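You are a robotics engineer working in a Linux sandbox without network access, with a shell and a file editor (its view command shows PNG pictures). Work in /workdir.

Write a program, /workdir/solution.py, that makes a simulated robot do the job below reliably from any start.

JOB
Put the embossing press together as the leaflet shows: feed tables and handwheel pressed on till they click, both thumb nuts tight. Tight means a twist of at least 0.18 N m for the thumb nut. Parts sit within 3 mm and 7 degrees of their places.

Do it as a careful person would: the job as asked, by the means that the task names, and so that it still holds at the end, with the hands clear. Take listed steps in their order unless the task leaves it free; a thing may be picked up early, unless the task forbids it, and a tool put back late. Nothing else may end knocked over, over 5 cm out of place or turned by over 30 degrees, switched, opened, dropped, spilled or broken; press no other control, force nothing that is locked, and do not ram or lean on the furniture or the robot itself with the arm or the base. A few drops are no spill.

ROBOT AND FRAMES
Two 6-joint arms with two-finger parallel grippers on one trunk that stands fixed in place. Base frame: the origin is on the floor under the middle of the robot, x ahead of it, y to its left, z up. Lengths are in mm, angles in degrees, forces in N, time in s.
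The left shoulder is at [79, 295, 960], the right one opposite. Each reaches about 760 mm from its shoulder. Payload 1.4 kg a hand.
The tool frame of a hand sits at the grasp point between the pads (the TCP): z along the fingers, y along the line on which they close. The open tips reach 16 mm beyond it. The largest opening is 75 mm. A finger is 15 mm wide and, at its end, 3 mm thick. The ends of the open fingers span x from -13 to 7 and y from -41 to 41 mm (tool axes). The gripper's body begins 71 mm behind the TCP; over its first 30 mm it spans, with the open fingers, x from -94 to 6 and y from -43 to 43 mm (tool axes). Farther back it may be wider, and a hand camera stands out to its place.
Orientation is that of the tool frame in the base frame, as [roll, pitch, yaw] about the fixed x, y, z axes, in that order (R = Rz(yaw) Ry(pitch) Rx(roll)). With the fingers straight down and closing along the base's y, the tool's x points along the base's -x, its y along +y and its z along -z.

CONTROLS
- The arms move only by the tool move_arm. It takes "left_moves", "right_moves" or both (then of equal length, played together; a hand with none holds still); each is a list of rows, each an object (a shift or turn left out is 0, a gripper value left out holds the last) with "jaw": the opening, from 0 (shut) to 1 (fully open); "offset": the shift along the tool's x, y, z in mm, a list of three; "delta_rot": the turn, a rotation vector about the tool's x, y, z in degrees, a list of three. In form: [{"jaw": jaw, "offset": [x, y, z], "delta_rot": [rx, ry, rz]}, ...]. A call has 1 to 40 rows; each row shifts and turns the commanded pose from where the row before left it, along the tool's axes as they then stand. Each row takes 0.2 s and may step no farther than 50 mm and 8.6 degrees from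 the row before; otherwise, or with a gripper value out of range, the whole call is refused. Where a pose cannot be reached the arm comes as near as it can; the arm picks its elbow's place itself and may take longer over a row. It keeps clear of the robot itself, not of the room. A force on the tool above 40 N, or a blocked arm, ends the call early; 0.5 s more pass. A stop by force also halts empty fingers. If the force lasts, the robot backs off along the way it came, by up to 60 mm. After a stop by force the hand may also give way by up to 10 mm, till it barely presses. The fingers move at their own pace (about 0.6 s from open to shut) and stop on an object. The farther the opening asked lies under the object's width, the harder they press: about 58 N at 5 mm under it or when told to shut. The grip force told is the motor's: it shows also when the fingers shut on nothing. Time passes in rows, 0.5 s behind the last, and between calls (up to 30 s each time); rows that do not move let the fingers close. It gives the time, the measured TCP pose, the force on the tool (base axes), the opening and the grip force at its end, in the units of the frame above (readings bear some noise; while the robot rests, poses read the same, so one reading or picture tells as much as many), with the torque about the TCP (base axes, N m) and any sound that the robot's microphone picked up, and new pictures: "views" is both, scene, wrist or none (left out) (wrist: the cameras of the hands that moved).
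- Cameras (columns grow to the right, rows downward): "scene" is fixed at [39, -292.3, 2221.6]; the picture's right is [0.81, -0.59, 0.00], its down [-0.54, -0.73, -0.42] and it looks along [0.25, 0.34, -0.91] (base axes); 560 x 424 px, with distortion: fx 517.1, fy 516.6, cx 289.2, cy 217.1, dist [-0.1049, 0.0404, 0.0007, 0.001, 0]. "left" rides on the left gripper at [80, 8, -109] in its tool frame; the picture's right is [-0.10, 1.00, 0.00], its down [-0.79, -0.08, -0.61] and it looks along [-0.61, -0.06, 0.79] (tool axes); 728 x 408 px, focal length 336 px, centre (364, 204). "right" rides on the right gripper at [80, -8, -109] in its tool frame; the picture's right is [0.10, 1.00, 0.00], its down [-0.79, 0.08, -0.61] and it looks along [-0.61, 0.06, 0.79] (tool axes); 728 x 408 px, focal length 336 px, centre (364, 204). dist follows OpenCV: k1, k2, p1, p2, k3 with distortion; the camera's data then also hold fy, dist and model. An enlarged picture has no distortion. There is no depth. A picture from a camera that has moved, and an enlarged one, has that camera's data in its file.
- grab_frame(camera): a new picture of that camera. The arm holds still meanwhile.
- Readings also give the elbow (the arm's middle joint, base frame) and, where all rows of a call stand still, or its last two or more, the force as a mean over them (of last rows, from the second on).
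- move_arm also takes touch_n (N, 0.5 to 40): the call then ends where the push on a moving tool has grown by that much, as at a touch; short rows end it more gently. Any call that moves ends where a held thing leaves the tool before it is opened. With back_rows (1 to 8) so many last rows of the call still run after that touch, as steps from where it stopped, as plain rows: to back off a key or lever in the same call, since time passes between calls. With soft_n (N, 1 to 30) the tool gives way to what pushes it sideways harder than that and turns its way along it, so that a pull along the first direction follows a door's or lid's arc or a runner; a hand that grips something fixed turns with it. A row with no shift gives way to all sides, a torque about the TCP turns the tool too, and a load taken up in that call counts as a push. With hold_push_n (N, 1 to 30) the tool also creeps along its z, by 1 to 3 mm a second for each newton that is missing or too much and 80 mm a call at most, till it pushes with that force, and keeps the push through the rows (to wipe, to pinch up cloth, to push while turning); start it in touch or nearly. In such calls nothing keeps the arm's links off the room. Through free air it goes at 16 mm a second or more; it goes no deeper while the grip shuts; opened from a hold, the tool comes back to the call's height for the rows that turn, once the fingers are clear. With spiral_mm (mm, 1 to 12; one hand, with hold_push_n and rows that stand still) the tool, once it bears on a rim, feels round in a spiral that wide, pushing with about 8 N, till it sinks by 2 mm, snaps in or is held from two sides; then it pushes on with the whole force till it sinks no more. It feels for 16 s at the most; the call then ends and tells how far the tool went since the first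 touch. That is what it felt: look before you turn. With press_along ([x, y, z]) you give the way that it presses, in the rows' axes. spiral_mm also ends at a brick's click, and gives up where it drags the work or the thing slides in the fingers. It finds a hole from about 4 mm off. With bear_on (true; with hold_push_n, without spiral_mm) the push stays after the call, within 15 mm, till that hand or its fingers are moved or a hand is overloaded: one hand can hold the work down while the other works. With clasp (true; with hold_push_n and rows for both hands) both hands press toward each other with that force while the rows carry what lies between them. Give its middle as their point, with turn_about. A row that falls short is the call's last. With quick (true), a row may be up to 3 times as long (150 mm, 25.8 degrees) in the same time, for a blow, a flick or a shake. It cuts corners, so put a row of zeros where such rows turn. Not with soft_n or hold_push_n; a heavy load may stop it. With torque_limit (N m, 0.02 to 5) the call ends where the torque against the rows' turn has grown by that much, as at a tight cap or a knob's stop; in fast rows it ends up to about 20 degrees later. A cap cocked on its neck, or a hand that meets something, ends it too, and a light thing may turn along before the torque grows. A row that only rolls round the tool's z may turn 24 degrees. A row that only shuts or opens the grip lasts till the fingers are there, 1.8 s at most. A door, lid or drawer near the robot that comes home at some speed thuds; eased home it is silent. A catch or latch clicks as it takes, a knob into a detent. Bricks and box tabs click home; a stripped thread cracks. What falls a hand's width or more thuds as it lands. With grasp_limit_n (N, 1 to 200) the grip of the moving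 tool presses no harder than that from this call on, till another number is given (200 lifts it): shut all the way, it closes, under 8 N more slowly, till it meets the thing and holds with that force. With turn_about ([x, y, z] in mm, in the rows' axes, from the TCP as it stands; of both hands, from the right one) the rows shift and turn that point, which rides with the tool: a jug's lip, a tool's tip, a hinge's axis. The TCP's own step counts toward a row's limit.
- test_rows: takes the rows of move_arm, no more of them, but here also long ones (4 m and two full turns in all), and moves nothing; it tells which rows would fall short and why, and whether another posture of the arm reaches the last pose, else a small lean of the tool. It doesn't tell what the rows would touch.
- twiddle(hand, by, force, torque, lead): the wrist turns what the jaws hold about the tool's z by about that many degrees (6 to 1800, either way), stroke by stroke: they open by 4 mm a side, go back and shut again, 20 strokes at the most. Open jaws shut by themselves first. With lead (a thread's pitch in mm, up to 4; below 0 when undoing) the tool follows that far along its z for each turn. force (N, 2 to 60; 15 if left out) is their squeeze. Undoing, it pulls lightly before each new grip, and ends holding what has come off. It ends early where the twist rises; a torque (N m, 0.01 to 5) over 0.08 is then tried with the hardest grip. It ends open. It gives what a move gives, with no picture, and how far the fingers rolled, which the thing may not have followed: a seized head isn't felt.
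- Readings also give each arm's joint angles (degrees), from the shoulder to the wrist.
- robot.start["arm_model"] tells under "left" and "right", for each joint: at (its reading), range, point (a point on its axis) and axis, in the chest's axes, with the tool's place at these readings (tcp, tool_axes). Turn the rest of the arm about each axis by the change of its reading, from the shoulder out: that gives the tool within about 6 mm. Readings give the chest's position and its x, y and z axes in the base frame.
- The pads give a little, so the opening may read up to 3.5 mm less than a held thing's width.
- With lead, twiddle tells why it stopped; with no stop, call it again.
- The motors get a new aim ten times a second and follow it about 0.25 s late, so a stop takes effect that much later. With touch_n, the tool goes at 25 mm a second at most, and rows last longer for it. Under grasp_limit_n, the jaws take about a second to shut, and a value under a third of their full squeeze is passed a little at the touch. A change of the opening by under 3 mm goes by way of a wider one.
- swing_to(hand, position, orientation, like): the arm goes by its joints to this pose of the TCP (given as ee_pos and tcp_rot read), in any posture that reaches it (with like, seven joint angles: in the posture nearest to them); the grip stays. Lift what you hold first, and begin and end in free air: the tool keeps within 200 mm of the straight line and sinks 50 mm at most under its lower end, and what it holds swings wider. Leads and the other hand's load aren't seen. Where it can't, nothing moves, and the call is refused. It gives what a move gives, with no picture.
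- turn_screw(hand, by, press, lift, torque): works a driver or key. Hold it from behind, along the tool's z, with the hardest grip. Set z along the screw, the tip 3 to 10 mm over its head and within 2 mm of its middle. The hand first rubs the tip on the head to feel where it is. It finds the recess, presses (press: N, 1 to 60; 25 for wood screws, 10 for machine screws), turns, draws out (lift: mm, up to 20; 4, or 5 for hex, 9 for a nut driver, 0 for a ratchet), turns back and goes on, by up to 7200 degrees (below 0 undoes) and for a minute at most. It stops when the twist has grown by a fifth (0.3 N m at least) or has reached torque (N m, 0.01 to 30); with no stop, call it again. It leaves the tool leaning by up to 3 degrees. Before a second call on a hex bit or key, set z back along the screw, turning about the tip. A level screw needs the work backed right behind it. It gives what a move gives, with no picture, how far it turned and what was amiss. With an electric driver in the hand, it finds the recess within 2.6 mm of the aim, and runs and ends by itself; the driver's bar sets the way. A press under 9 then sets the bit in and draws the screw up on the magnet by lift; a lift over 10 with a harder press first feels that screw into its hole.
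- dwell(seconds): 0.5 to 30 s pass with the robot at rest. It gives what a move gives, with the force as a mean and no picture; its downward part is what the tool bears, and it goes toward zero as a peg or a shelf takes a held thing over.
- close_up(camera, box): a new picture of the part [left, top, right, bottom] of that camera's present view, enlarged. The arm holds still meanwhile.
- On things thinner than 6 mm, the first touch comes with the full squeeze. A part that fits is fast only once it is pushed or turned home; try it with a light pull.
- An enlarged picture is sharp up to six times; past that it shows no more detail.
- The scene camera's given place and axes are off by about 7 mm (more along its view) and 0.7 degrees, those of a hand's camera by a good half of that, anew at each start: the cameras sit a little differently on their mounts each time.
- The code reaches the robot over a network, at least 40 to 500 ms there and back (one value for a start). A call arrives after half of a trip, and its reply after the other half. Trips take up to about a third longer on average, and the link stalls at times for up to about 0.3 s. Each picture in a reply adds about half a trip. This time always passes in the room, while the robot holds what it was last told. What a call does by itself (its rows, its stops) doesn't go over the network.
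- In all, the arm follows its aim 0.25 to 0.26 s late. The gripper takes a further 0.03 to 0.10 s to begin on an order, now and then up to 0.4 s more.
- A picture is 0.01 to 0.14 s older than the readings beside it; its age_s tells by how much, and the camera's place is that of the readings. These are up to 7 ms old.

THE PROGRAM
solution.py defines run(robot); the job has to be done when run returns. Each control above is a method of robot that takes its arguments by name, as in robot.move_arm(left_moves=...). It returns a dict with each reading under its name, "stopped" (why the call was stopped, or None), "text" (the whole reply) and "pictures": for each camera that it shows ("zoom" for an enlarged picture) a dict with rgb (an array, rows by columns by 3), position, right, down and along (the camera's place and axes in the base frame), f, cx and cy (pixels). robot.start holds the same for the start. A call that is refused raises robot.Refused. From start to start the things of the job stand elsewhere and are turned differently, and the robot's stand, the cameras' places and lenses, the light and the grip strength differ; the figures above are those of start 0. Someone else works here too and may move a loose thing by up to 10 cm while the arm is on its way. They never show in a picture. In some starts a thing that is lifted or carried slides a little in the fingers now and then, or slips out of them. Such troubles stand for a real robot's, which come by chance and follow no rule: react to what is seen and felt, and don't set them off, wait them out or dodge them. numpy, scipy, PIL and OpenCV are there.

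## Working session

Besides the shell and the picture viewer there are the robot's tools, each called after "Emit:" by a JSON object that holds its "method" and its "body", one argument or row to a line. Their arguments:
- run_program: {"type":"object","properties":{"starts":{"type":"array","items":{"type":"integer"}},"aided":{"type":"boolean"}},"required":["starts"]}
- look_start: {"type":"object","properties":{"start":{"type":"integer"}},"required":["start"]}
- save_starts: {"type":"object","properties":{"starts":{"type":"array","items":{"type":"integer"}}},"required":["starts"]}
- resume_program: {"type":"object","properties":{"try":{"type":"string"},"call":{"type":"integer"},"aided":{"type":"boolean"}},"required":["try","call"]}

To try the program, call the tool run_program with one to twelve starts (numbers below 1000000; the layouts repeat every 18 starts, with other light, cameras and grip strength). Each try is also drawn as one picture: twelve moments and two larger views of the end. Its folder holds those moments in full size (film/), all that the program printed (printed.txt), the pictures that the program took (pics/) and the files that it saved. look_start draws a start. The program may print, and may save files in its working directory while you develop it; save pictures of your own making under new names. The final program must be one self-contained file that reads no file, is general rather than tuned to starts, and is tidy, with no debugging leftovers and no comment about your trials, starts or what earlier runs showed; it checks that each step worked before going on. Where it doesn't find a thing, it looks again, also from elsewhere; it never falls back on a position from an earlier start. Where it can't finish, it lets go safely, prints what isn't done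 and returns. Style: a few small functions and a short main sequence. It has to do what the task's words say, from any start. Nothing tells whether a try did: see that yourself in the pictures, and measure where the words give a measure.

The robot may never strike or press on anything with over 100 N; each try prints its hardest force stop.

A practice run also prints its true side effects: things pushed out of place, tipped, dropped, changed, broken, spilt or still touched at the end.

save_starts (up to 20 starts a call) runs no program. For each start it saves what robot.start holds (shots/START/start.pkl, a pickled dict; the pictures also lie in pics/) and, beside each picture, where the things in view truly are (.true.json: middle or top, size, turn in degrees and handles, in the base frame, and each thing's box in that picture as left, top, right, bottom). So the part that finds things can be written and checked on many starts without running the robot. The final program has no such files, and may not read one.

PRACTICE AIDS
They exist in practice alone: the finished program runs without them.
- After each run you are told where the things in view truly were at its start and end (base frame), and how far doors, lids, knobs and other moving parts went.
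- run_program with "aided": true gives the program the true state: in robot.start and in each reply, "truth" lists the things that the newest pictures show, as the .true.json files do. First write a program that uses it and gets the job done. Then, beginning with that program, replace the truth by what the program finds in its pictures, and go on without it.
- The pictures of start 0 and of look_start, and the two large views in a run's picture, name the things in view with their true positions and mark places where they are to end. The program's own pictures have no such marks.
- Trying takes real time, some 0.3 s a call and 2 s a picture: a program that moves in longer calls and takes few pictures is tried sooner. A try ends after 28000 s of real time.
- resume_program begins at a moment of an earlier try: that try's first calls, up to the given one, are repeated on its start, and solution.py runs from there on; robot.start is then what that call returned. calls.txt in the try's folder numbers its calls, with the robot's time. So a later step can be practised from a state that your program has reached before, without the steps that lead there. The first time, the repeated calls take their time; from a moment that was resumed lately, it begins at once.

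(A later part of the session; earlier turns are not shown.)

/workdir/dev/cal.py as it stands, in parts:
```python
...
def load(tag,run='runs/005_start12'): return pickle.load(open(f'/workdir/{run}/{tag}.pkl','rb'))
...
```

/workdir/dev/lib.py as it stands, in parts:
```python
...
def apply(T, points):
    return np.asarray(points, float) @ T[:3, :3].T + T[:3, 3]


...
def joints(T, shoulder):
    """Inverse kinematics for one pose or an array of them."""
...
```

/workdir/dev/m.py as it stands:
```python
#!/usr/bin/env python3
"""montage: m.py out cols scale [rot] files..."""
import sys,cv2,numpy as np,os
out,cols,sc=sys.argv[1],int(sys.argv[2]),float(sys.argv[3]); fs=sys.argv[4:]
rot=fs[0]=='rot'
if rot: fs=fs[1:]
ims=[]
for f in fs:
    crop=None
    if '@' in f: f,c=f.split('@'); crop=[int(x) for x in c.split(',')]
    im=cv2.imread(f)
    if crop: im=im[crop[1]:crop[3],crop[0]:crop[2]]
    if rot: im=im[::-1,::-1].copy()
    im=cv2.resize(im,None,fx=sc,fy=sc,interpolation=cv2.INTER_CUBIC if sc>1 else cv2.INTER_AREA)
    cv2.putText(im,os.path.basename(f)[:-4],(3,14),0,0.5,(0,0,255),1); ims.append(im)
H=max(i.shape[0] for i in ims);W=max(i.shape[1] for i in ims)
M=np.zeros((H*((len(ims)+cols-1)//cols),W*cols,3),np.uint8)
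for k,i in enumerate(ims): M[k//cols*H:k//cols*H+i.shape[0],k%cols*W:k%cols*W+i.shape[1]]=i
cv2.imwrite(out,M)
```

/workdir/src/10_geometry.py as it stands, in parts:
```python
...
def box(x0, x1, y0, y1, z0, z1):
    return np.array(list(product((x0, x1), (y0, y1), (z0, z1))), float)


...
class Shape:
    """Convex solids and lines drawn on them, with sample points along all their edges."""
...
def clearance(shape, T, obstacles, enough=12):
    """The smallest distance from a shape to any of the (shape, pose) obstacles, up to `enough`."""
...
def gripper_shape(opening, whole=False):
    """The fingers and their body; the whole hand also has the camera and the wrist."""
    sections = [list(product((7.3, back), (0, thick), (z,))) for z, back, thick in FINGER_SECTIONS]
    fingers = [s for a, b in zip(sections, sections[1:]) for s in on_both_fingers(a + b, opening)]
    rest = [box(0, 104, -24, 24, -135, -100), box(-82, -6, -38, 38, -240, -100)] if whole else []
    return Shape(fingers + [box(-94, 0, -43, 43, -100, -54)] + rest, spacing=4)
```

View /workdir/dev/a.png

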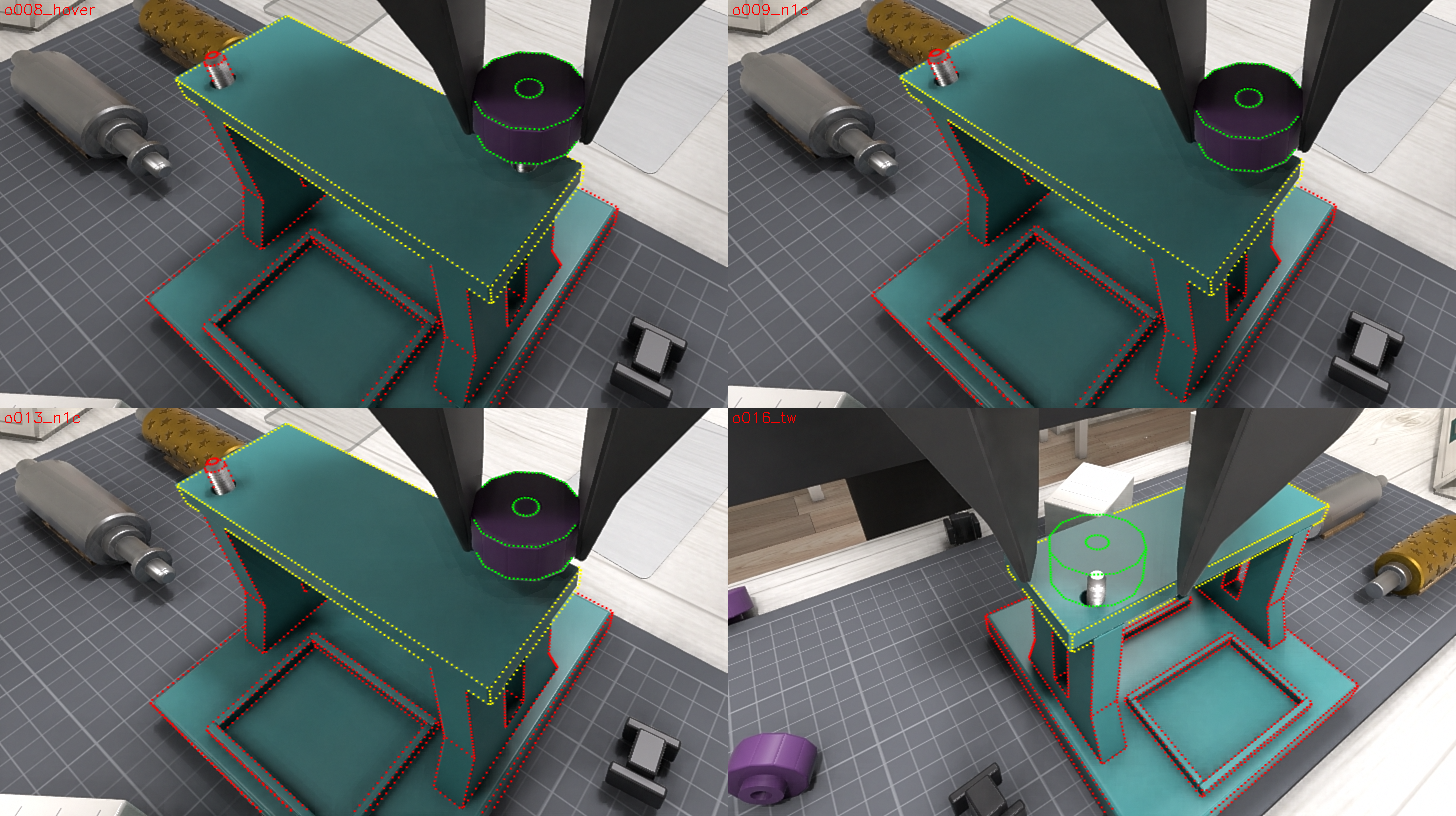

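View /workdir/dev/b.png

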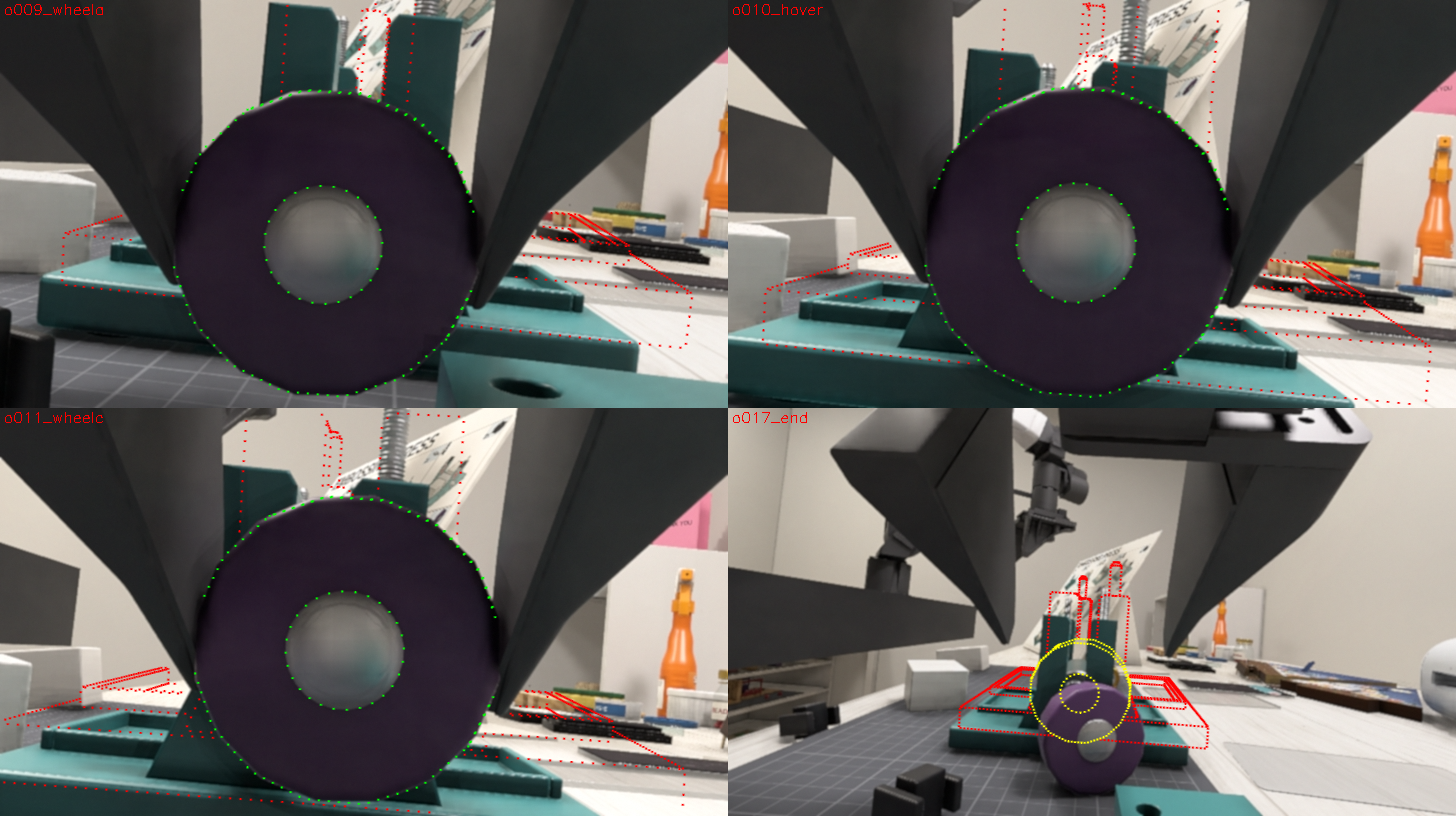

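```bash
cd /workdir && ls shots/12 shots/12/pics && python3 -c "
import json,glob
for f in sorted(glob.glob('shots/12/pics/*.true.json'))[:3]:
    d=json.load(open(f)); print(f)
    for t in (d if isinstance(d,list) else d.get('things',d)): print('  ',t)
" | cut -c1-330 | head -60; cat runs/014_start84/printed.txt | cut -c1-600; cat dev/cal7.py
```

```text
shots/12:
pics
start.pkl

shots/12/pics:
000_left.json
000_left.png
000_left.true.json
000_right.json
000_right.png
000_right.true.json
000_scene.json
000_scene.png
000_scene.true.json
shots/12/pics/000_left.true.json
   {'name': 'press frame', 'centre': [380.0, 0.0, 814.0], 'size': [124.0, 132.0, 97.0], 'yaw': -90.0, 'tilt': 0, 'foot_top_z': [766.0, 863.0], 'box': [101, 101, 265, 241]}
   {'name': 'steel roller', 'centre': [351.0, 182.0, 780.0], 'size': [28.0, 28.0, 140.0], 'yaw': 180.0, 'tilt': 90, 'foot_top_z': [766.0, 794.0], 'box': [293, 105, 432, 142]}
   {'name': 'brass roller', 'centre': [416.0, 190.0, 780.0], 'size': [28.0, 28.0, 124.0], 'yaw': 180.0, 'tilt': 90, 'foot_top_z': [766.0, 794.0], 'box': [320, 161, 431, 194]}
   {'name': 'bearing block', 'centre': [224.0, -40.0, 770.0], 'size': [21.0, 20.0, 19.0], 'yaw': -100.0, 'tilt': 13, 'foot_top_z': [759.0, 782.0], 'box': [55, 0, 97, 25]}
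   {'name': 'bearing block', 'centre': [398.0, -98.0, 775.0], 'size': [21.0, 20.0, 19.0], 'yaw': -174.0, 'tilt': 0, 'foot_top_z': [766.0, 785.0], 'box': [103, 184, 134, 202]}
   {'name': 'bridge bar', 'centre': [420.0, -195.0, 778.0], 'size': [128.0, 44.0, 20.0], 'yaw': -90.0, 'tilt': 0, 'foot_top_z': [768.0, 788.0], 'box': [0, 200, 110, 246]}
   {'name': 'feed table', 'centre': [222.0, 217.0, 780.0], 'size': [58.0, 40.0, 31.0], 'yaw': -177.0, 'tilt': 9, 'foot_top_z': [760.0, 800.0], 'box': [366, 0, 420, 13]}
   {'name': 'thumb nut', 'centre': [286.0, -198.0, 774.0], 'size': [28.0, 27.0, 16.0], 'yaw': 142.0, 'tilt': 0, 'foot_top_z': [766.0, 782.0]}
   {'name': 'feed table', 'centre': [262.0, 38.0, 781.0], 'size': [58.0, 40.0, 31.0], 'yaw': 121.0, 'tilt': 0, 'foot_top_z': [766.0, 797.0], 'box': [135, 4, 229, 95]}
   {'name': 'thumb nut', 'centre': [226.0, -174.0, 770.0], 'size': [28.0, 27.0, 16.0], 'yaw': 59.0, 'tilt': 31, 'foot_top_z': [754.0, 787.0]}
   {'name': 'handwheel', 'centre': [341.0, -245.0, 790.0], 'size': [48.0, 48.0, 18.0], 'yaw': 180.0, 'tilt': 90, 'foot_top_z': [765.0, 815.0]}
   {'name': 'grey kit board', 'centre': [345.0, 0.0, 765.0], 'size': [570.0, 220.0, 11.0], 'yaw': -90.0, 'tilt': 0, 'foot_top_z': [760.0, 771.0], 'box': [0, 0, 467, 231]}
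   {'name': 'rest block', 'centre': [420.0, -195.0, 773.0], 'size': [64.0, 36.0, 14.0], 'yaw': -90.0, 'tilt': 0, 'foot_top_z': [766.0, 780.0], 'box': [13, 199, 72, 209]}
   {'name': 'cutting plate', 'centre': [545.0, 181.0, 761.0], 'size': [76.0, 152.0, 3.0], 'yaw': -85.0, 'tilt': 0, 'foot_top_z': [760.0, 763.0], 'box': [338, 201, 409, 287]}
   {'name': 'tag die', 'centre': [512.0, -149.0, 764.0], 'size': [33.0, 49.0, 1.0], 'yaw': -98.0, 'tilt': 0, 'foot_top_z': [764.0, 765.0], 'box': [113, 248, 149, 274]}
   {'name': 'tree die', 'centre': [517.0, -203.0, 764.0], 'size': [48.0, 47.0, 1.0], 'yaw': -84.0, 'tilt': 0, 'foot_top_z': [764.0, 765.0], 'box': [68, 254, 108, 279]}
shots/12/pics/000_right.true.json
   {'name': 'press frame', 'centre': [380.0, 0.0, 814.0], 'size': [124.0, 132.0, 97.0], 'yaw': -90.0, 'tilt': 0, 'foot_top_z': [766.0, 863.0], 'box': [352, 112, 483, 234]}
   {'name': 'steel roller', 'centre': [351.0, 182.0, 780.0], 'size': [28.0, 28.0, 140.0], 'yaw': 180.0, 'tilt': 90, 'foot_top_z': [766.0, 794.0], 'box': [514, 153, 634, 182]}
   {'name': 'brass roller', 'centre': [416.0, 190.0, 780.0], 'size': [28.0, 28.0, 124.0], 'yaw': 180.0, 'tilt': 90, 'foot_top_z': [766.0, 794.0], 'box': [505, 198, 602, 224]}
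   {'name': 'bearing block', 'centre': [224.0, -40.0, 770.0], 'size': [21.0, 20.0, 19.0], 'yaw': -100.0, 'tilt': 13, 'foot_top_z': [759.0, 782.0], 'box': [387, 0, 419, 32]}
   {'name': 'bearing block', 'centre': [398.0, -98.0, 775.0], 'size': [21.0, 20.0, 19.0], 'yaw': -174.0, 'tilt': 0, 'foot_top_z': [766.0, 785.0], 'box': [315, 170, 334, 190]}
   {'name': 'bridge bar', 'centre': [420.0, -195.0, 778.0], 'size': [128.0, 44.0, 20.0], 'yaw': -90.0, 'tilt': 0, 'foot_top_z': [768.0, 788.0], 'box': [174, 171, 296, 214]}
   {'name': 'feed table', 'centre': [222.0, 217.0, 780.0], 'size': [58.0, 40.0, 31.0], 'yaw': -177.0, 'tilt': 9, 'foot_top_z': [760.0, 800.0], 'box': [634, 13, 728, 89]}
   {'name': 'thumb nut', 'centre': [286.0, -198.0, 774.0], 'size': [28.0, 27.0, 16.0], 'yaw': 142.0, 'tilt': 0, 'foot_top_z': [766.0, 782.0], 'box': [202, 54, 238, 89]}
   {'name': 'feed table', 'centre': [262.0, 38.0, 781.0], 'size': [58.0, 40.0, 31.0], 'yaw': 121.0, 'tilt': 0, 'foot_top_z': [766.0, 797.0], 'box': [440, 36, 520, 112]}
   {'name': 'thumb nut', 'centre': [226.0, -174.0, 770.0], 'size': [28.0, 27.0, 16.0], 'yaw': 59.0, 'tilt': 31, 'foot_top_z': [754.0, 787.0], 'box': [223, 0, 260, 19]}
   {'name': 'handwheel', 'centre': [341.0, -245.0, 790.0], 'size': [48.0, 48.0, 18.0], 'yaw': 180.0, 'tilt': 90, 'foot_top_z': [765.0, 815.0], 'box': [152, 102, 194, 154]}
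   {'name': 'grey kit board', 'centre': [345.0, 0.0, 765.0], 'size': [570.0, 220.0, 11.0], 'yaw': -90.0, 'tilt': 0, 'foot_top_z': [760.0, 771.0], 'box': [107, 0, 721, 230]}
   {'name': 'rest block', 'centre': [420.0, -195.0, 773.0], 'size': [64.0, 36.0, 14.0], 'yaw': -90.0, 'tilt': 0, 'foot_top_z': [766.0, 780.0], 'box': [210, 170, 264, 178]}
   {'name': 'cutting plate', 'centre': [545.0, 181.0, 761.0], 'size': [76.0, 152.0, 3.0], 'yaw': -85.0, 'tilt': 0, 'foot_top_z': [760.0, 763.0], 'box': [497, 230, 545, 262]}
   {'name': 'tag die', 'centre': [512.0, -149.0, 764.0], 'size': [33.0, 49.0, 1.0], 'yaw': -98.0, 'tilt': 0, 'foot_top_z': [764.0, 765.0], 'box': [272, 226, 299, 253]}
   {'name': 'tree die', 'centre': [517.0, -203.0, 764.0], 'size': [48.0, 47.0, 1.0], 'yaw': -84.0, 'tilt': 0, 'foot_top_z': [764.0, 765.0]}
shots/12/pics/000_scene.true.json
   {'name': 'press frame', 'centre': [380.0, 0.0, 814.0], 'size': [124.0, 132.0, 97.0], 'yaw': -90.0, 'tilt': 0, 'foot_top_z': [766.0, 863.0], 'box': [343, 187, 410, 247]}
   {'name': 'steel roller', 'centre': [351.0, 182.0, 780.0], 'size': [28.0, 28.0, 140.0], 'yaw': 180.0, 'tilt': 90, 'foot_top_z': [766.0, 794.0], 'box': [282, 235, 339, 252]}
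   {'name': 'brass roller', 'centre': [416.0, 190.0, 780.0], 'size': [28.0, 28.0, 124.0], 'yaw': 180.0, 'tilt': 90, 'foot_top_z': [766.0, 794.0], 'box': [275, 221, 294, 235]}
   {'name': 'bearing block', 'centre': [224.0, -40.0, 770.0], 'size': [21.0, 20.0, 19.0], 'yaw': -100.0, 'tilt': 13, 'foot_top_z': [759.0, 782.0]}
   {'name': 'bearing block', 'centre': [398.0, -98.0, 775.0], 'size': [21.0, 20.0, 19.0], 'yaw': -174.0, 'tilt': 0, 'foot_top_z': [766.0, 785.0], 'box': [403, 205, 413, 215]}
   {'name': 'bridge bar', 'centre': [420.0, -195.0, 778.0], 'size': [128.0, 44.0, 20.0], 'yaw': -90.0, 'tilt': 0, 'foot_top_z': [768.0, 788.0], 'box': [411, 185, 461, 206]}
   {'name': 'feed table', 'centre': [222.0, 217.0, 780.0], 'size': [58.0, 40.0, 31.0], 'yaw': -177.0, 'tilt': 9, 'foot_top_z': [760.0, 800.0]}
   {'name': 'thumb nut', 'centre': [286.0, -198.0, 774.0], 'size': [28.0, 27.0, 16.0], 'yaw': 142.0, 'tilt': 0, 'foot_top_z': [766.0, 782.0], 'box': [457, 225, 470, 236]}
   {'name': 'feed table', 'centre': [262.0, 38.0, 781.0], 'size': [58.0, 40.0, 31.0], 'yaw': 121.0, 'tilt': 0, 'foot_top_z': [766.0, 797.0], 'box': [367, 241, 397, 270]}
   {'name': 'thumb nut', 'centre': [226.0, -174.0, 770.0], 'size': [28.0, 27.0, 16.0], 'yaw': 59.0, 'tilt': 31, 'foot_top_z': [754.0, 787.0], 'box': [462, 244, 473, 250]}
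   {'name': 'handwheel', 'centre': [341.0, -245.0, 790.0], 'size': [48.0, 48.0, 18.0], 'yaw': 180.0, 'tilt': 90, 'foot_top_z': [765.0, 815.0], 'box': [461, 199, 477, 218]}
   {'name': 'grey kit board', 'centre': [345.0, 0.0, 765.0], 'size': [570.0, 220.0, 11.0], 'yaw': -90.0, 'tilt': 0, 'foot_top_z': [760.0, 771.0], 'box': [259, 187, 503, 287]}
   {'name': 'rest block', 'centre': [420.0, -195.0, 773.0], 'size': [64.0, 36.0, 14.0], 'yaw': -90.0, 'tilt': 0, 'foot_top_z': [766.0, 780.0], 'box': [427, 200, 450, 207]}
   {'name': 'cutting plate', 'centre': [545.0, 181.0, 761.0], 'size': [76.0, 152.0, 3.0], 'yaw': -85.0, 'tilt': 0, 'foot_top_z': [760.0, 763.0], 'box': [266, 180, 294, 221]}
   {'name': 'tag die', 'centre': [512.0, -149.0, 764.0], 'size': [33.0, 49.0, 1.0], 'yaw': -98.0, 'tilt': 0, 'foot_top_z': [764.0, 765.0], 'box': [397, 178, 413, 189]}
   {'name': 'tree die', 'centre': [517.0, -203.0, 764.0], 'size': [48.0, 47.0, 1.0], 'yaw': -84.0, 'tilt': 0, 'foot_top_z': [764.0, 765.0], 'box': [416, 175, 426, 186]}
import sys,pickle,glob; sys.path.insert(0,'/workdir/dev')
from lib import *
np.set_printoptions(precision=2,suppress=True,linewidth=160)
def nut(R,h,b): return Shape([rod(R,-h,h,sides=12), rod(7,-10,-h)],[(ring(b,h,sides=12),(0,0,1))],spacing=1)
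D=[(f,pickle.load(open(f,'rb'))) for f in sorted(glob.glob('runs/013_start84/o0*.pkl'))[6:]+sorted(glob.glob('runs/013_start120/o00[789]*.pkl'))+sorted(glob.glob('runs/012_start*/o*n1*.pkl'))]
for R,h,b in [(14,6,3.35),(13.9,6,3.35),(13.9,5.8,3.5)]:
    sh=nut(R,h,b); print(R,h,b)
    for f,d in D:
        if 'tw' in f and int(f.split('/o')[-1][:3])%4: continue
        v=View(d,d['eye'],[(gripper_shape(48 if 'tw' in f or 'check' in f else 27),d['tool'])] if 'check' not in f else []); F,T=d['items'][:2]
        g=max((fit(v,sh,T@turn('z',a),(5,5,5,1.5,1.5,10),ranges=(4,2.5,1.5,1)) for a in (0,10,20)),key=lambda f:f.score)
        e=gap(inv(F)@g.T,shift(50,13.5,95.2)); print('  ',f[5:],round(g.score,2),e[:3],(inv(F)@g.T)[:2,2]*57.3, 'ray',(F[:3,:3].T@unit(T[:3,3]-v.eye[:3,3])))
```

```bash
cd /workdir && python3 - <<'E'
import pickle,collections,re,numpy as np
D=pickle.load(open('runs/014_start12/body.pkl','rb'))
print(len(D))
c=collections.Counter(re.sub(r'-?\d+(\.\d+)?','N',l) for P,t in D for l in t.split('\n'))
for k,v in c.most_common(14): print(v,k[:300])
for P,t in D[:4]: print(P[0][:3,3], t[:900]); print()
C=pickle.load(open('runs/014_start84/calls.pkl','rb'))
print(len(C), C[-1][7]-C[0][7], C[-1][8]-C[0][8])
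E
```

```text
359
52 every row is in reach
41 left hand would fall short: row N, N, N, N, N, N, N, N, N (row N: the arm would meet the robot's body; short by N mm and N degrees; no clear posture reaches the last pose from here)
30 left hand would fall short: row N, N, N, N, N, N, N (row N: the arm would meet the robot's body; short by N mm and N degrees; no clear posture reaches the last pose from here)
30 left hand would fall short: row N, N, N, N, N, N, N, N (row N: the arm would meet the robot's body; short by N mm and N degrees; no clear posture reaches the last pose from here)
21 left hand would fall short: row N, N, N, N, N, N (row N: the arm would meet the robot's body; short by N mm and N degrees; no clear posture reaches the last pose from here)
19 left hand would fall short: row N, N, N, N, N, N, N, N, N, N (row N: the arm would meet the robot's body; short by N mm and N degrees; no clear posture reaches the last pose from here)
17 left hand would fall short: row N, N, N, N, N, N, N, N, N, N, N, N, N (row N: the arm would meet the robot's body; short by N mm and N degrees; no clear posture reaches the last pose from here)
16 left hand would fall short: row N, N, N, N, N (row N: the arm would meet the robot's body; short by N mm and N degrees; no clear posture reaches the last pose from here)
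15 left hand would fall short: row N, N, N, N, N, N, N, N, N, N, N, N (row N: the arm would meet the robot's body; short by N mm and N degrees; no clear posture reaches the last pose from here)
15 left hand would fall short: row N, N, N, N, N, N, N, N, N, N, N (row N: the arm would meet the robot's body; short by N mm and N degrees; no clear posture reaches the last pose from here)
9 left hand would fall short: row N, N, N, N, N, N, N, N, N, N, N, N, N, N, N, N (row N: the arm would meet the robot's body; short by N mm and N degrees; no clear posture reaches the last pose from here)
8 left hand would fall short: row N, N, N, N, N, N, N, N, N, N, N, N, N, N, N, N, N (row N: the arm would meet the robot's body; short by N mm and N degrees; no clear posture reaches the last pose from here)
8 left hand would fall short: row N, N, N, N (row N: the arm would meet the robot's body; short by N mm and N degrees; no clear posture reaches the last pose from here)
7 left hand would fall short: row N, N, N (row N: the arm would meet the robot's body; short by N mm and N degrees; no clear posture reaches the last pose from here)
[340.         268.48084366 789.83826926] left hand would fall short: row 20, 21, 22, 23, 24, 25, 26 (row 20: the arm would meet the robot's body; short by 10.0 mm and 0.0 degrees; no clear posture reaches the last pose from here)

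[340.         314.74828049 804.89937453] left hand would fall short: row 11, 12, 13, 14, 15, 16, 17, 18, 19, 20, 21, 22, 23, 24, 25, 26 (row 11: the arm would meet the robot's body; short by 9.0 mm and 0.0 degrees; no clear posture reaches the last pose from here)

[340.         -33.20721235 815.13104955] left hand would fall short: row 20, 21, 22, 23, 24, 25, 26 (row 20: the arm would meet the robot's body; short by 10.0 mm and 0.0 degrees; no clear posture reaches the last pose from here)

[340.         448.60496789 980.81923659] every row is in reach

165 445.0 807.3065249919891
```

```bash
cd /workdir && cat src/[0-8]*.py > dev/lib.py && cat > dev/an4.py <<'E'
import sys,pickle,re,collections; sys.path.insert(0,'/workdir/dev')
from lib import *
np.set_printoptions(precision=0,suppress=True,linewidth=160)
D=pickle.load(open('runs/014_start12/body.pkl','rb'))
sh=np.array([60,300,960.])
R=[]
for P,t in D:
    m=re.search(r'\(row (\d+): ([^;]*);',t)
    if not m: continue
    k=int(m[1])-1
    if 'body' in m[2]: R.append((k,P[k]))
print(collections.Counter(re.search(r'\(row (\d+): ([^;]*);',t)[2] for P,t in D if '(row' in t))
import matplotlib; matplotlib.use('Agg'); import matplotlib.pyplot as plt
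fig,ax=plt.subplots(2,3,figsize=(15,9))
for j,(nm,pt) in enumerate([('tcp',(0,0,0)),('cam',(80,8,-109)),('wrist',(-44,0,-166.7))]):
    X=np.array([apply(T,pt) for k,T in R if k>0]); yaw=np.array([np.degrees(np.arctan2(-T[1,0],-T[0,0])) for k,T in R if k>0])
    ax[0,j].scatter(X[:,0],X[:,2],c=yaw,s=12); ax[0,j].set_title(nm+' x-z'); ax[1,j].scatter(X[:,0],X[:,1],c=X[:,2],s=12); ax[1,j].set_title(nm+' x-y'); ax[0,j].grid(); ax[1,j].grid()
plt.tight_layout(); plt.savefig('dev/a.png',dpi=80)
E
python3 dev/an4.py
```

```text
Counter({"the arm would meet the robot's body": 284, 'joint 6 at its end (1 is at the shoulder)': 12, 'joint 4 at its end (1 is at the shoulder)': 11})Traceback (most recent call last):
  File "/workdir/dev/an4.py", line 13, in <module>
    import matplotlib; matplotlib.use('Agg'); import matplotlib.pyplot as plt
    ^^^^^^^^^^^^^^^^^
ModuleNotFoundError: No module named 'matplotlib'
```

```bash
cd /workdir && cat > dev/plot.py <<'E'
import cv2,numpy as np
def scatter(x,y,c=None,title='',size=(480,400),lim=None):
    x,y=np.asarray(x,float),np.asarray(y,float); im=np.full((size[1],size[0],3),255,np.uint8)
    x0,x1,y0,y1=lim or (x.min(),x.max()+1e-6,y.min(),y.max()+1e-6)
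    X=lambda v:int(45+(v-x0)/(x1-x0)*(size[0]-60)); Y=lambda v:int(size[1]-25-(v-y0)/(y1-y0)*(size[1]-50))
    def ticks(a,b):
        s=10**np.floor(np.log10((b-a)/2)); s*=1 if (b-a)/s<9 else 2 if (b-a)/s<18 else 5
        return np.arange(np.ceil(a/s)*s,b,s)
    for t in ticks(x0,x1): cv2.line(im,(X(t),Y(y0)),(X(t),Y(y1)),(220,)*3); cv2.putText(im,'%g'%round(t,3),(X(t)-12,size[1]-8),0,.4,(0,0,0))
    for t in ticks(y0,y1): cv2.line(im,(X(x0),Y(t)),(X(x1),Y(t)),(220,)*3); cv2.putText(im,'%g'%round(t,3),(2,Y(t)+4),0,.4,(0,0,0))
    c=np.zeros(len(x)) if c is None else np.asarray(c,float); c=(255*(c-c.min())/(np.ptp(c)+1e-9)).astype(np.uint8)
    col=cv2.applyColorMap(c[:,None],cv2.COLORMAP_JET)[:,0]
    for a,b,k in zip(x,y,col): cv2.circle(im,(X(a),Y(b)),3,tuple(int(v) for v in k),-1)
    cv2.putText(im,title,(50,16),0,.5,(0,0,0)); return im
def grid(ims,cols,out='/workdir/dev/a.png'):
    ims=ims+[np.zeros_like(ims[0])]*(-len(ims)%cols); cv2.imwrite(out,np.vstack([np.hstack(ims[i:i+cols]) for i in range(0,len(ims),cols)]))
E
sed -i '/^import matplotlib/,$d' dev/an4.py && cat >> dev/an4.py <<'E'
from plot import *
ims=[]
for j,(nm,pt) in enumerate([('tcp',(0,0,0)),('cam',(80,8,-109)),('wrist',(-44,0,-166.7))]):
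    X=np.array([apply(T,pt) for k,T in R if k>0]); yaw=np.array([np.degrees(np.arctan2(-T[1,0],-T[0,0])) for k,T in R if k>0])
    ims+=[scatter(X[:,0],X[:,2],abs(yaw),nm+' x-z |yaw|'),scatter(X[:,0],X[:,1],X[:,2],nm+' x-y, z')]
grid(ims[::2]+ims[1::2],3)
E
python3 dev/an4.py
```

```text
Counter({"the arm would meet the robot's body": 284, 'joint 6 at its end (1 is at the shoulder)': 12, 'joint 4 at its end (1 is at the shoulder)': 11})
```

View /workdir/dev/a.png

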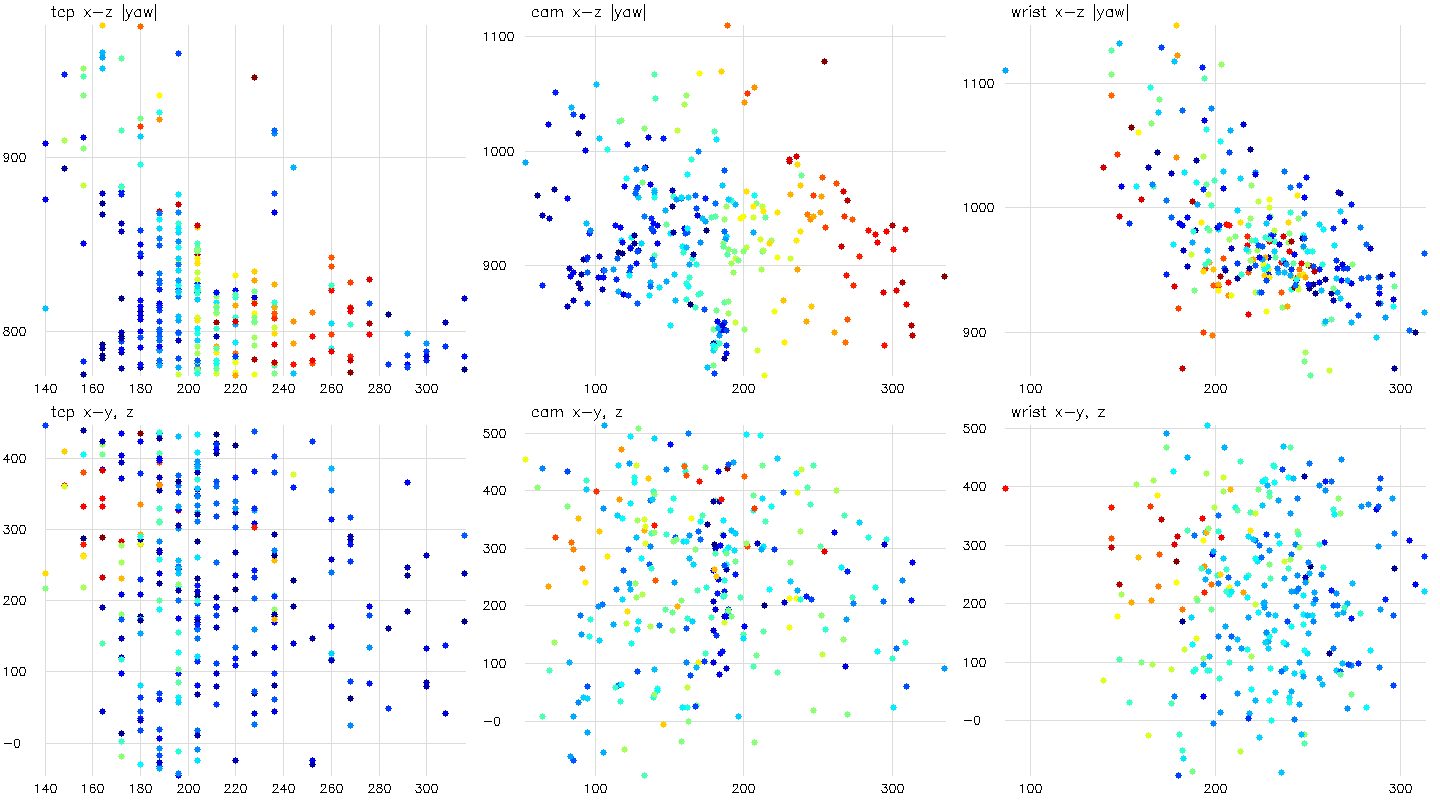

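```bash
cd /workdir && sed -i '/^from plot/,$d' dev/an4.py && cat >> dev/an4.py <<'E'
from plot import *
G=gripper_shape(75,True)
pts=G.points[::3]
R=[(k,T) for k,T in R if k>0]
PT=np.array([apply(T,pts) for k,T in R])
low=np.array([T[2,3]<870 for k,T in R])
def dist(x,PT):
    xf,z0,z1=x
    d=np.stack([PT[...,0]-xf, z0-PT[...,2], PT[...,2]-z1],-1)
    return (np.linalg.norm(d.clip(min=0),axis=-1)+d.max(-1).clip(max=0)).min(1)
for x0 in ((160,830,880),(140,800,860),(160,850,900)):
    r=least_squares(lambda x: dist(x[:3],PT[low])-x[3],[*x0,10],loss='soft_l1',f_scale=4,diff_step=1e-2); print(r.x,np.percentile(r.fun,[1,5,25,50,75,95,99]))
d=dist(r.x[:3],PT); X=np.array([T[:3,3] for k,T in R]); yaw=np.array([np.degrees(np.arctan2(-T[1,0],-T[0,0])) for k,T in R]); tilt=np.array([np.degrees(np.arcsin(T[2,0])) for k,T in R])
q=np.array([joints(T,sh) for k,T in R])
grid([scatter(X[:,1],d,X[:,2],'y,d,z'),scatter(X[:,2],d,X[:,1],'z,d,y'),scatter(yaw,d,tilt,'yaw,d,tilt'),scatter(tilt,d,yaw,'tilt,d,yaw'),scatter(q[:,2],d,q[:,3],'elbow,d,pitch'),scatter(q[:,3],d,q[:,2],'pitch,d,elbow')],3)
E
python3 dev/an4.py
```

```text
Counter({"the arm would meet the robot's body": 284, 'joint 6 at its end (1 is at the shoulder)': 12, 'joint 4 at its end (1 is at the shoulder)': 11})
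[228. 957. 806. 107.] [-0. -0. -0. -0. -0.  0.  0.]
[231. 961. 790. 121.] [-0. -0. -0. -0. -0.  0.  0.]
[237. 959. 837.  86.] [-0. -0. -0. -0. -0.  0.  0.]
```

View /workdir/dev/a.png

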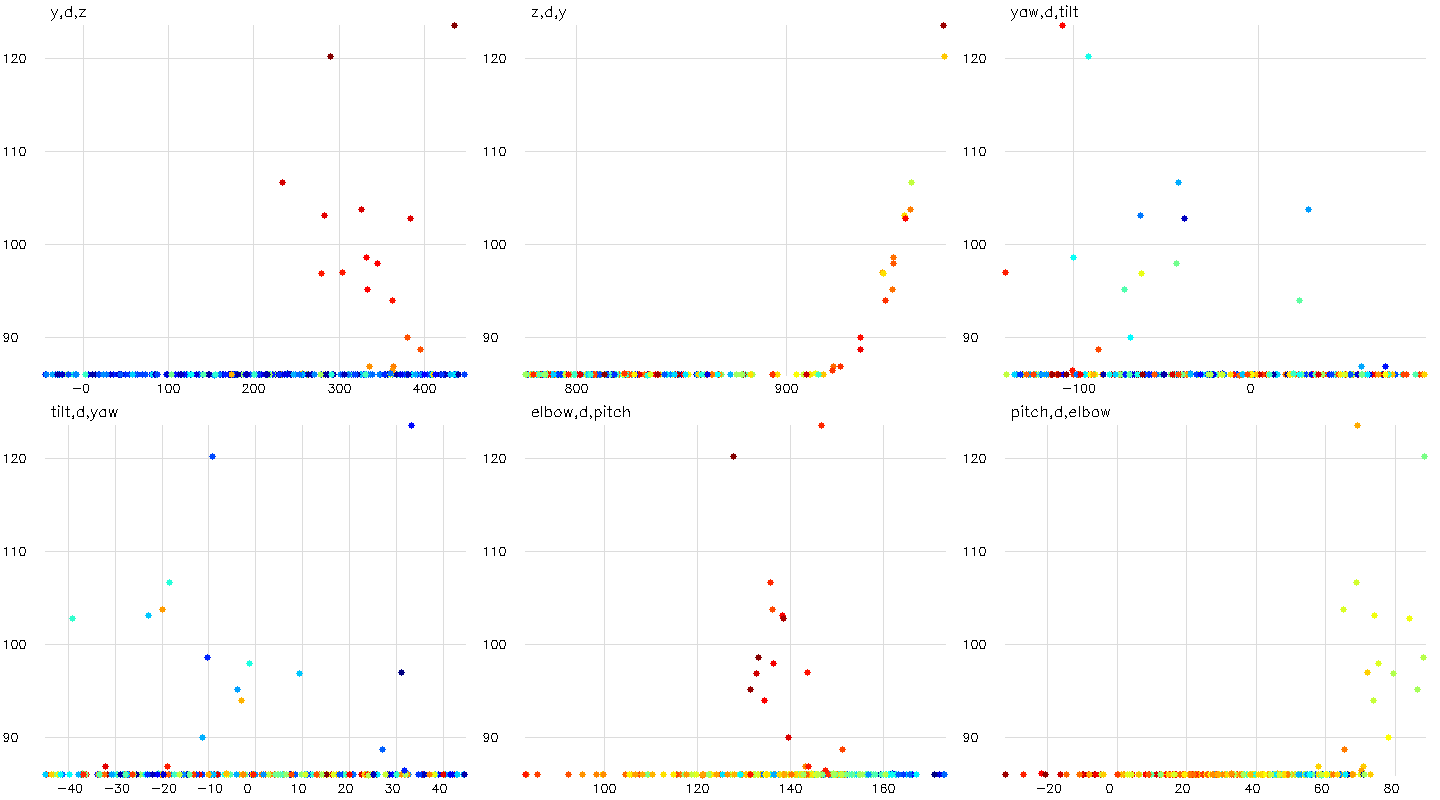

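```bash
cd /workdir && sed -i '/^def dist/,$d' dev/an4.py && cat >> dev/an4.py <<'E'
def front(z0,z1,PT): return np.where((PT[...,2]>z0)&(PT[...,2]<z1),PT[...,0],999).min(1)
out=[]
for z0 in range(700,900,10):
    for z1 in range(z0+20,1000,8):
        f=front(z0,z1,PT[low]); out.append((np.mean(np.minimum(abs(f-np.median(f)),30)),z0,z1,np.median(f)))
out=[o for o in sorted(out) if o[3]<900]; print(out[:5]); _,z0,z1,_=out[0]
d=front(z0,z1,PT).clip(max=260); X=np.array([T[:3,3] for k,T in R]); yaw=np.array([np.degrees(np.arctan2(-T[1,0],-T[0,0])) for k,T in R]); tilt=np.array([np.degrees(np.arcsin(T[2,0])) for k,T in R])
q=np.array([joints(T,sh) for k,T in R])
grid([scatter(X[:,1],d,X[:,2],'y,d,z'),scatter(X[:,2],d,X[:,1],'z,d,y'),scatter(yaw,d,tilt,'yaw,d,tilt'),scatter(tilt,d,yaw,'tilt,d,yaw'),scatter(q[:,2],d,q[:,3],'elbow,d,pitch'),scatter(q[:,3],d,q[:,2],'pitch,d,elbow')],3)
E
python3 dev/an4.py
```

```text
Counter({"the arm would meet the robot's body": 284, 'joint 6 at its end (1 is at the shoulder)': 12, 'joint 4 at its end (1 is at the shoulder)': 11})
[(np.float64(6.0324723879123585), 790, 858, np.float64(158.3558861041589)), (np.float64(6.147025621034338), 780, 856, np.float64(158.3999555508337)), (np.float64(6.193237902704234), 710, 858, np.float64(157.96732791190362)), (np.float64(6.193237902704234), 750, 858, np.float64(157.96732791190362)), (np.float64(6.193561731670302), 800, 852, np.float64(160.32330916484918))]
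```

View /workdir/dev/a.png

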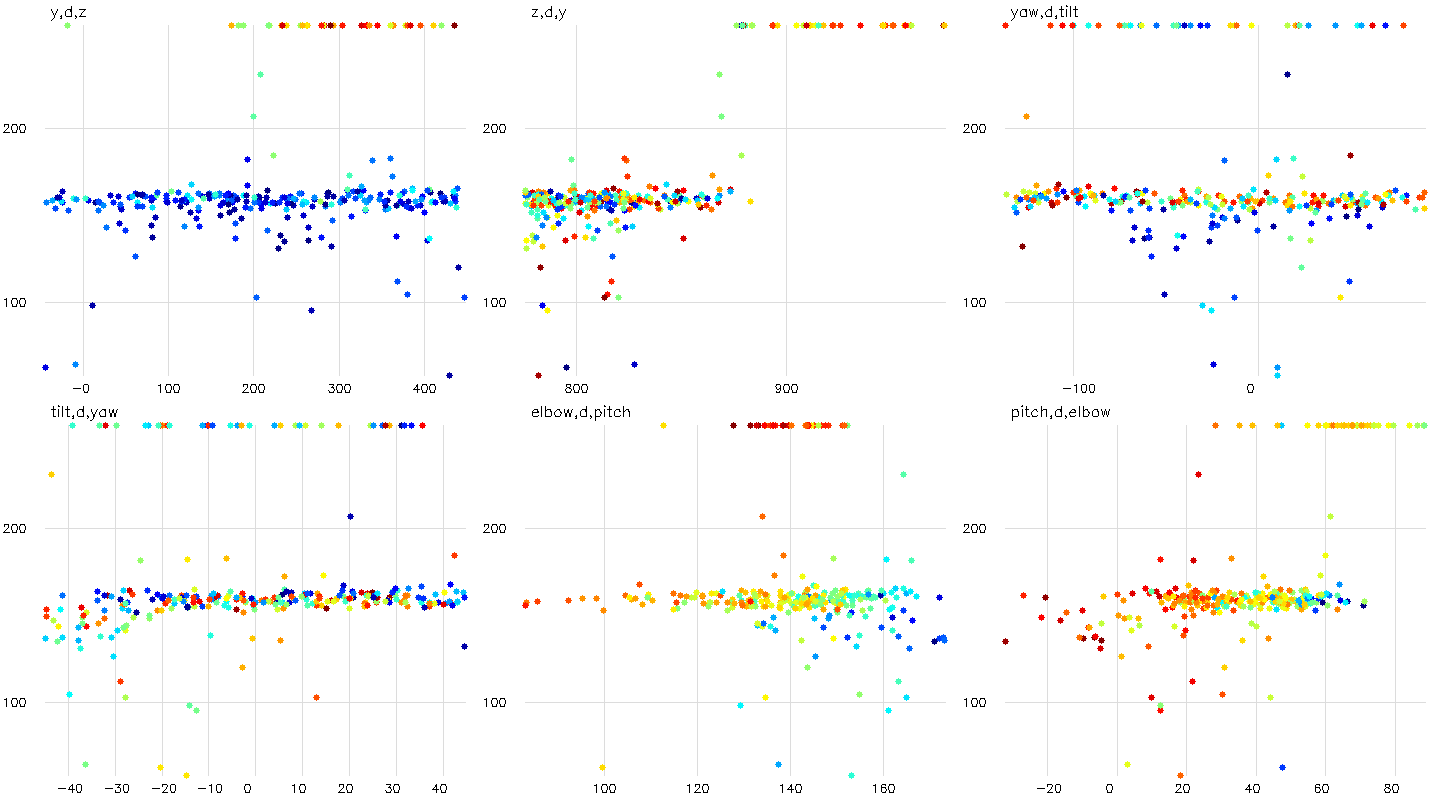

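```bash
cd /workdir && sed -i '/^def front/,$d' dev/an4.py && cat >> dev/an4.py <<'E'
body=Shape([box(0,168,-700,700,785,864)],spacing=8)
rest=[]
for (k,T),P in zip(R,PT):
    c=clearance(G,T,[(body,np.eye(4))],30)
    if c>1:
        r=np.hypot(P[:,0]-60,P[:,1]-300); i=r.argmin(); rest.append((r[i],P[i,2],*T[:3,3],c,*joints(T,sh)))
print(np.array(sorted(rest))[::2])
E
python3 dev/an4.py
```

```text
Counter({"the arm would meet the robot's body": 284, 'joint 6 at its end (1 is at the shoulder)': 12, 'joint 4 at its end (1 is at the shoulder)': 11})
[[   3. 1014.  196.  327.  959.   30.   22.  -42.  136.   65.    7.   -5.]
 [   9. 1022.  164.  233.  960.   30.  -38.  -43.  136.   69.   -2.    5.]
 [  17. 1030.  156.  263.  911.   25.  -28.  -16.  137.   70.   -8.  -15.]
 [  27. 1182.  172.  283.  957.   30.   -3.  -50.  138.   74.   16.   57.]
 [  30.  994.  236.  257.  914.   30.  -26.  -33.  145.   46.  -11.   10.]
 [  45.  905.  220.  339.  824.    4.   11.  -33.  166.   22.    5.   27.]
 [  46. 1043.  156.  262.  905.   23.  -42.  -28.  143.   66.   -5.   29.]
 [  49. 1047.  140.  238.  908.   27.  -15.  -28.  143.   68.    6.  -31.]
 [  50.  978.  244.  378.  894.   30.   33.  -26.  145.   39.   10.   -9.]
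 [  52. 1040.  164.  289.  976.   30.  -13.  -33.  128.   88.   10.   79.]
 [  53.  994.  164.  344.  951.   30.    1.  -38.  136.   75.   -4.   45.]
 [  54.  998.  156.  380.  936.   30.   37.  -40.  140.   78.   13.  106.]
 [  57. 1058.  156.  279.  947.   30.  -31.  -23.  133.   79.   -3.   32.]
 [  58.  971.  180.  336.  923.   30.   -8.  -39.  144.   71.  -32.  -76.]
 [  59. 1003.  156.  333.  951.   30.    5.  -25.  131.   86.    7.   79.]
 [  61.  946.  188.  362.  922.   30.  -28.  -22.  148.   70.  -28.   67.]
 [  62.  954.  172.  232.  915.   18.   25.  -12.  147.   67.   32.  -35.]
 [  67.  950.  180.  281.  896.   23.    9.  -29.  145.   65.   26.   68.]]
```

```bash
cd /workdir && grep -h "swing" runs/014_start12/log.txt | cut -c1-250; grep -h ">>" runs/01[34]*/log.txt | sed 's/[0-9.-]\+/N/g' | sort | uniq -c | sort -rn | cut -c1-330 | head; tail -1 runs/014_start12/log.txt | cut -c1-1200; grep "land" runs/014_start30/log.txt | cut -c1-170 | head -14; python3 dev/m.py dev/a.png 2 1.0 rot shots/2/pics/000_left.png shots/2/pics/000_right.png shots/16/pics/000_left.png shots/16/pics/000_right.png
```

```text
swing 7.8 [-0.23  0.63 -0.82  0.77 -0.02  0.87] []
swing 2.0 [ 0.3   0.49  0.62 -0.53  0.09 -0.3 ] []
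swing 1.2 [ 0.33  0.37  0.19 -0.43  0.06 -0.17] []
swing 1.9 [-0.3   0.78 -1.16  0.72 -0.21  0.5 ] []
swing 1.6 [ 0.54 -0.53  0.53 -0.03  0.2  -0.26] []
     23       >> ['left hand out of reach, approached as far as the arm can: row N (row N: joint N at its end (N is at the shoulder); short by N mm and N degrees)']
     20       >> ['head pan, tilt: [N, N]']
      5       >> ['heard: snap']
      4       >> ['heard: pop']
      4       >> ["left hand out of reach, approached as far as the arm can: row N (row N: the arm would meet the robot's body; short by N mm and N degrees)"]
      1       >> ['stopped in row N (right hand): the torque grew by the amount asked; the commanded pose is now the measured one']
      1       >> ['stopped in row N (right hand): the held thing left the tool; the commanded pose is now the measured one']
      1       >> ['heard: thud']
{'stopped': None, 'text': 'every row is in reach', 'every row is in reach': '', 'pictures': {}}
   land [ 0.54  0.18  1.57 -0.09 -0.11 -0.06] [ 0.07 -0.26 -0.06  0.18 -0.01  0.14] [0.1 0.  1.9] 
   land [ 0.52 -0.46 -0.07 -0.13  0.08 -0.08] [ 0.09  0.08 -0.11 -0.03  0.17  0.15] [ 0.7 -0.4  0.8] 
   land [0.55 0.58 1.5  0.17 0.01 0.16] [ 0.07 -0.03 -0.31  0.47 -0.11 -0.08] [ 1.1 -1.1  1. ] 
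   land [ 0.56 -1.65  0.94 -0.56 -0.1  -0.09] [ 0.03 -0.2   0.08 -0.36  0.32  0.08] [0.2 0.1 0.3] 
   land [ 0.63  1.97  0.34  0.44 -0.1  -0.02] [ 0.1  -0.01 -0.06  0.34 -0.35  0.16] [0.2 0.5 1.6] 
   land [-0.94 -0.54  0.33 -0.07  0.29 -0.08] [-0.04  0.04 -0.16  0.27  0.26  0.  ] [-0.8  1.8  0.5] 
   land [-0.45 -0.79  0.06 -0.04  0.    0.2 ] [-0.1   0.02 -0.05 -0.04 -0.01 -0.31] [-1.4  1.4  1.8] 
   land [-1.35  0.41 -2.88  0.36  0.    0.09] [-0.19  0.23  0.32 -0.32 -0.27 -0.25] [0.7 0.8 1.3] 
```

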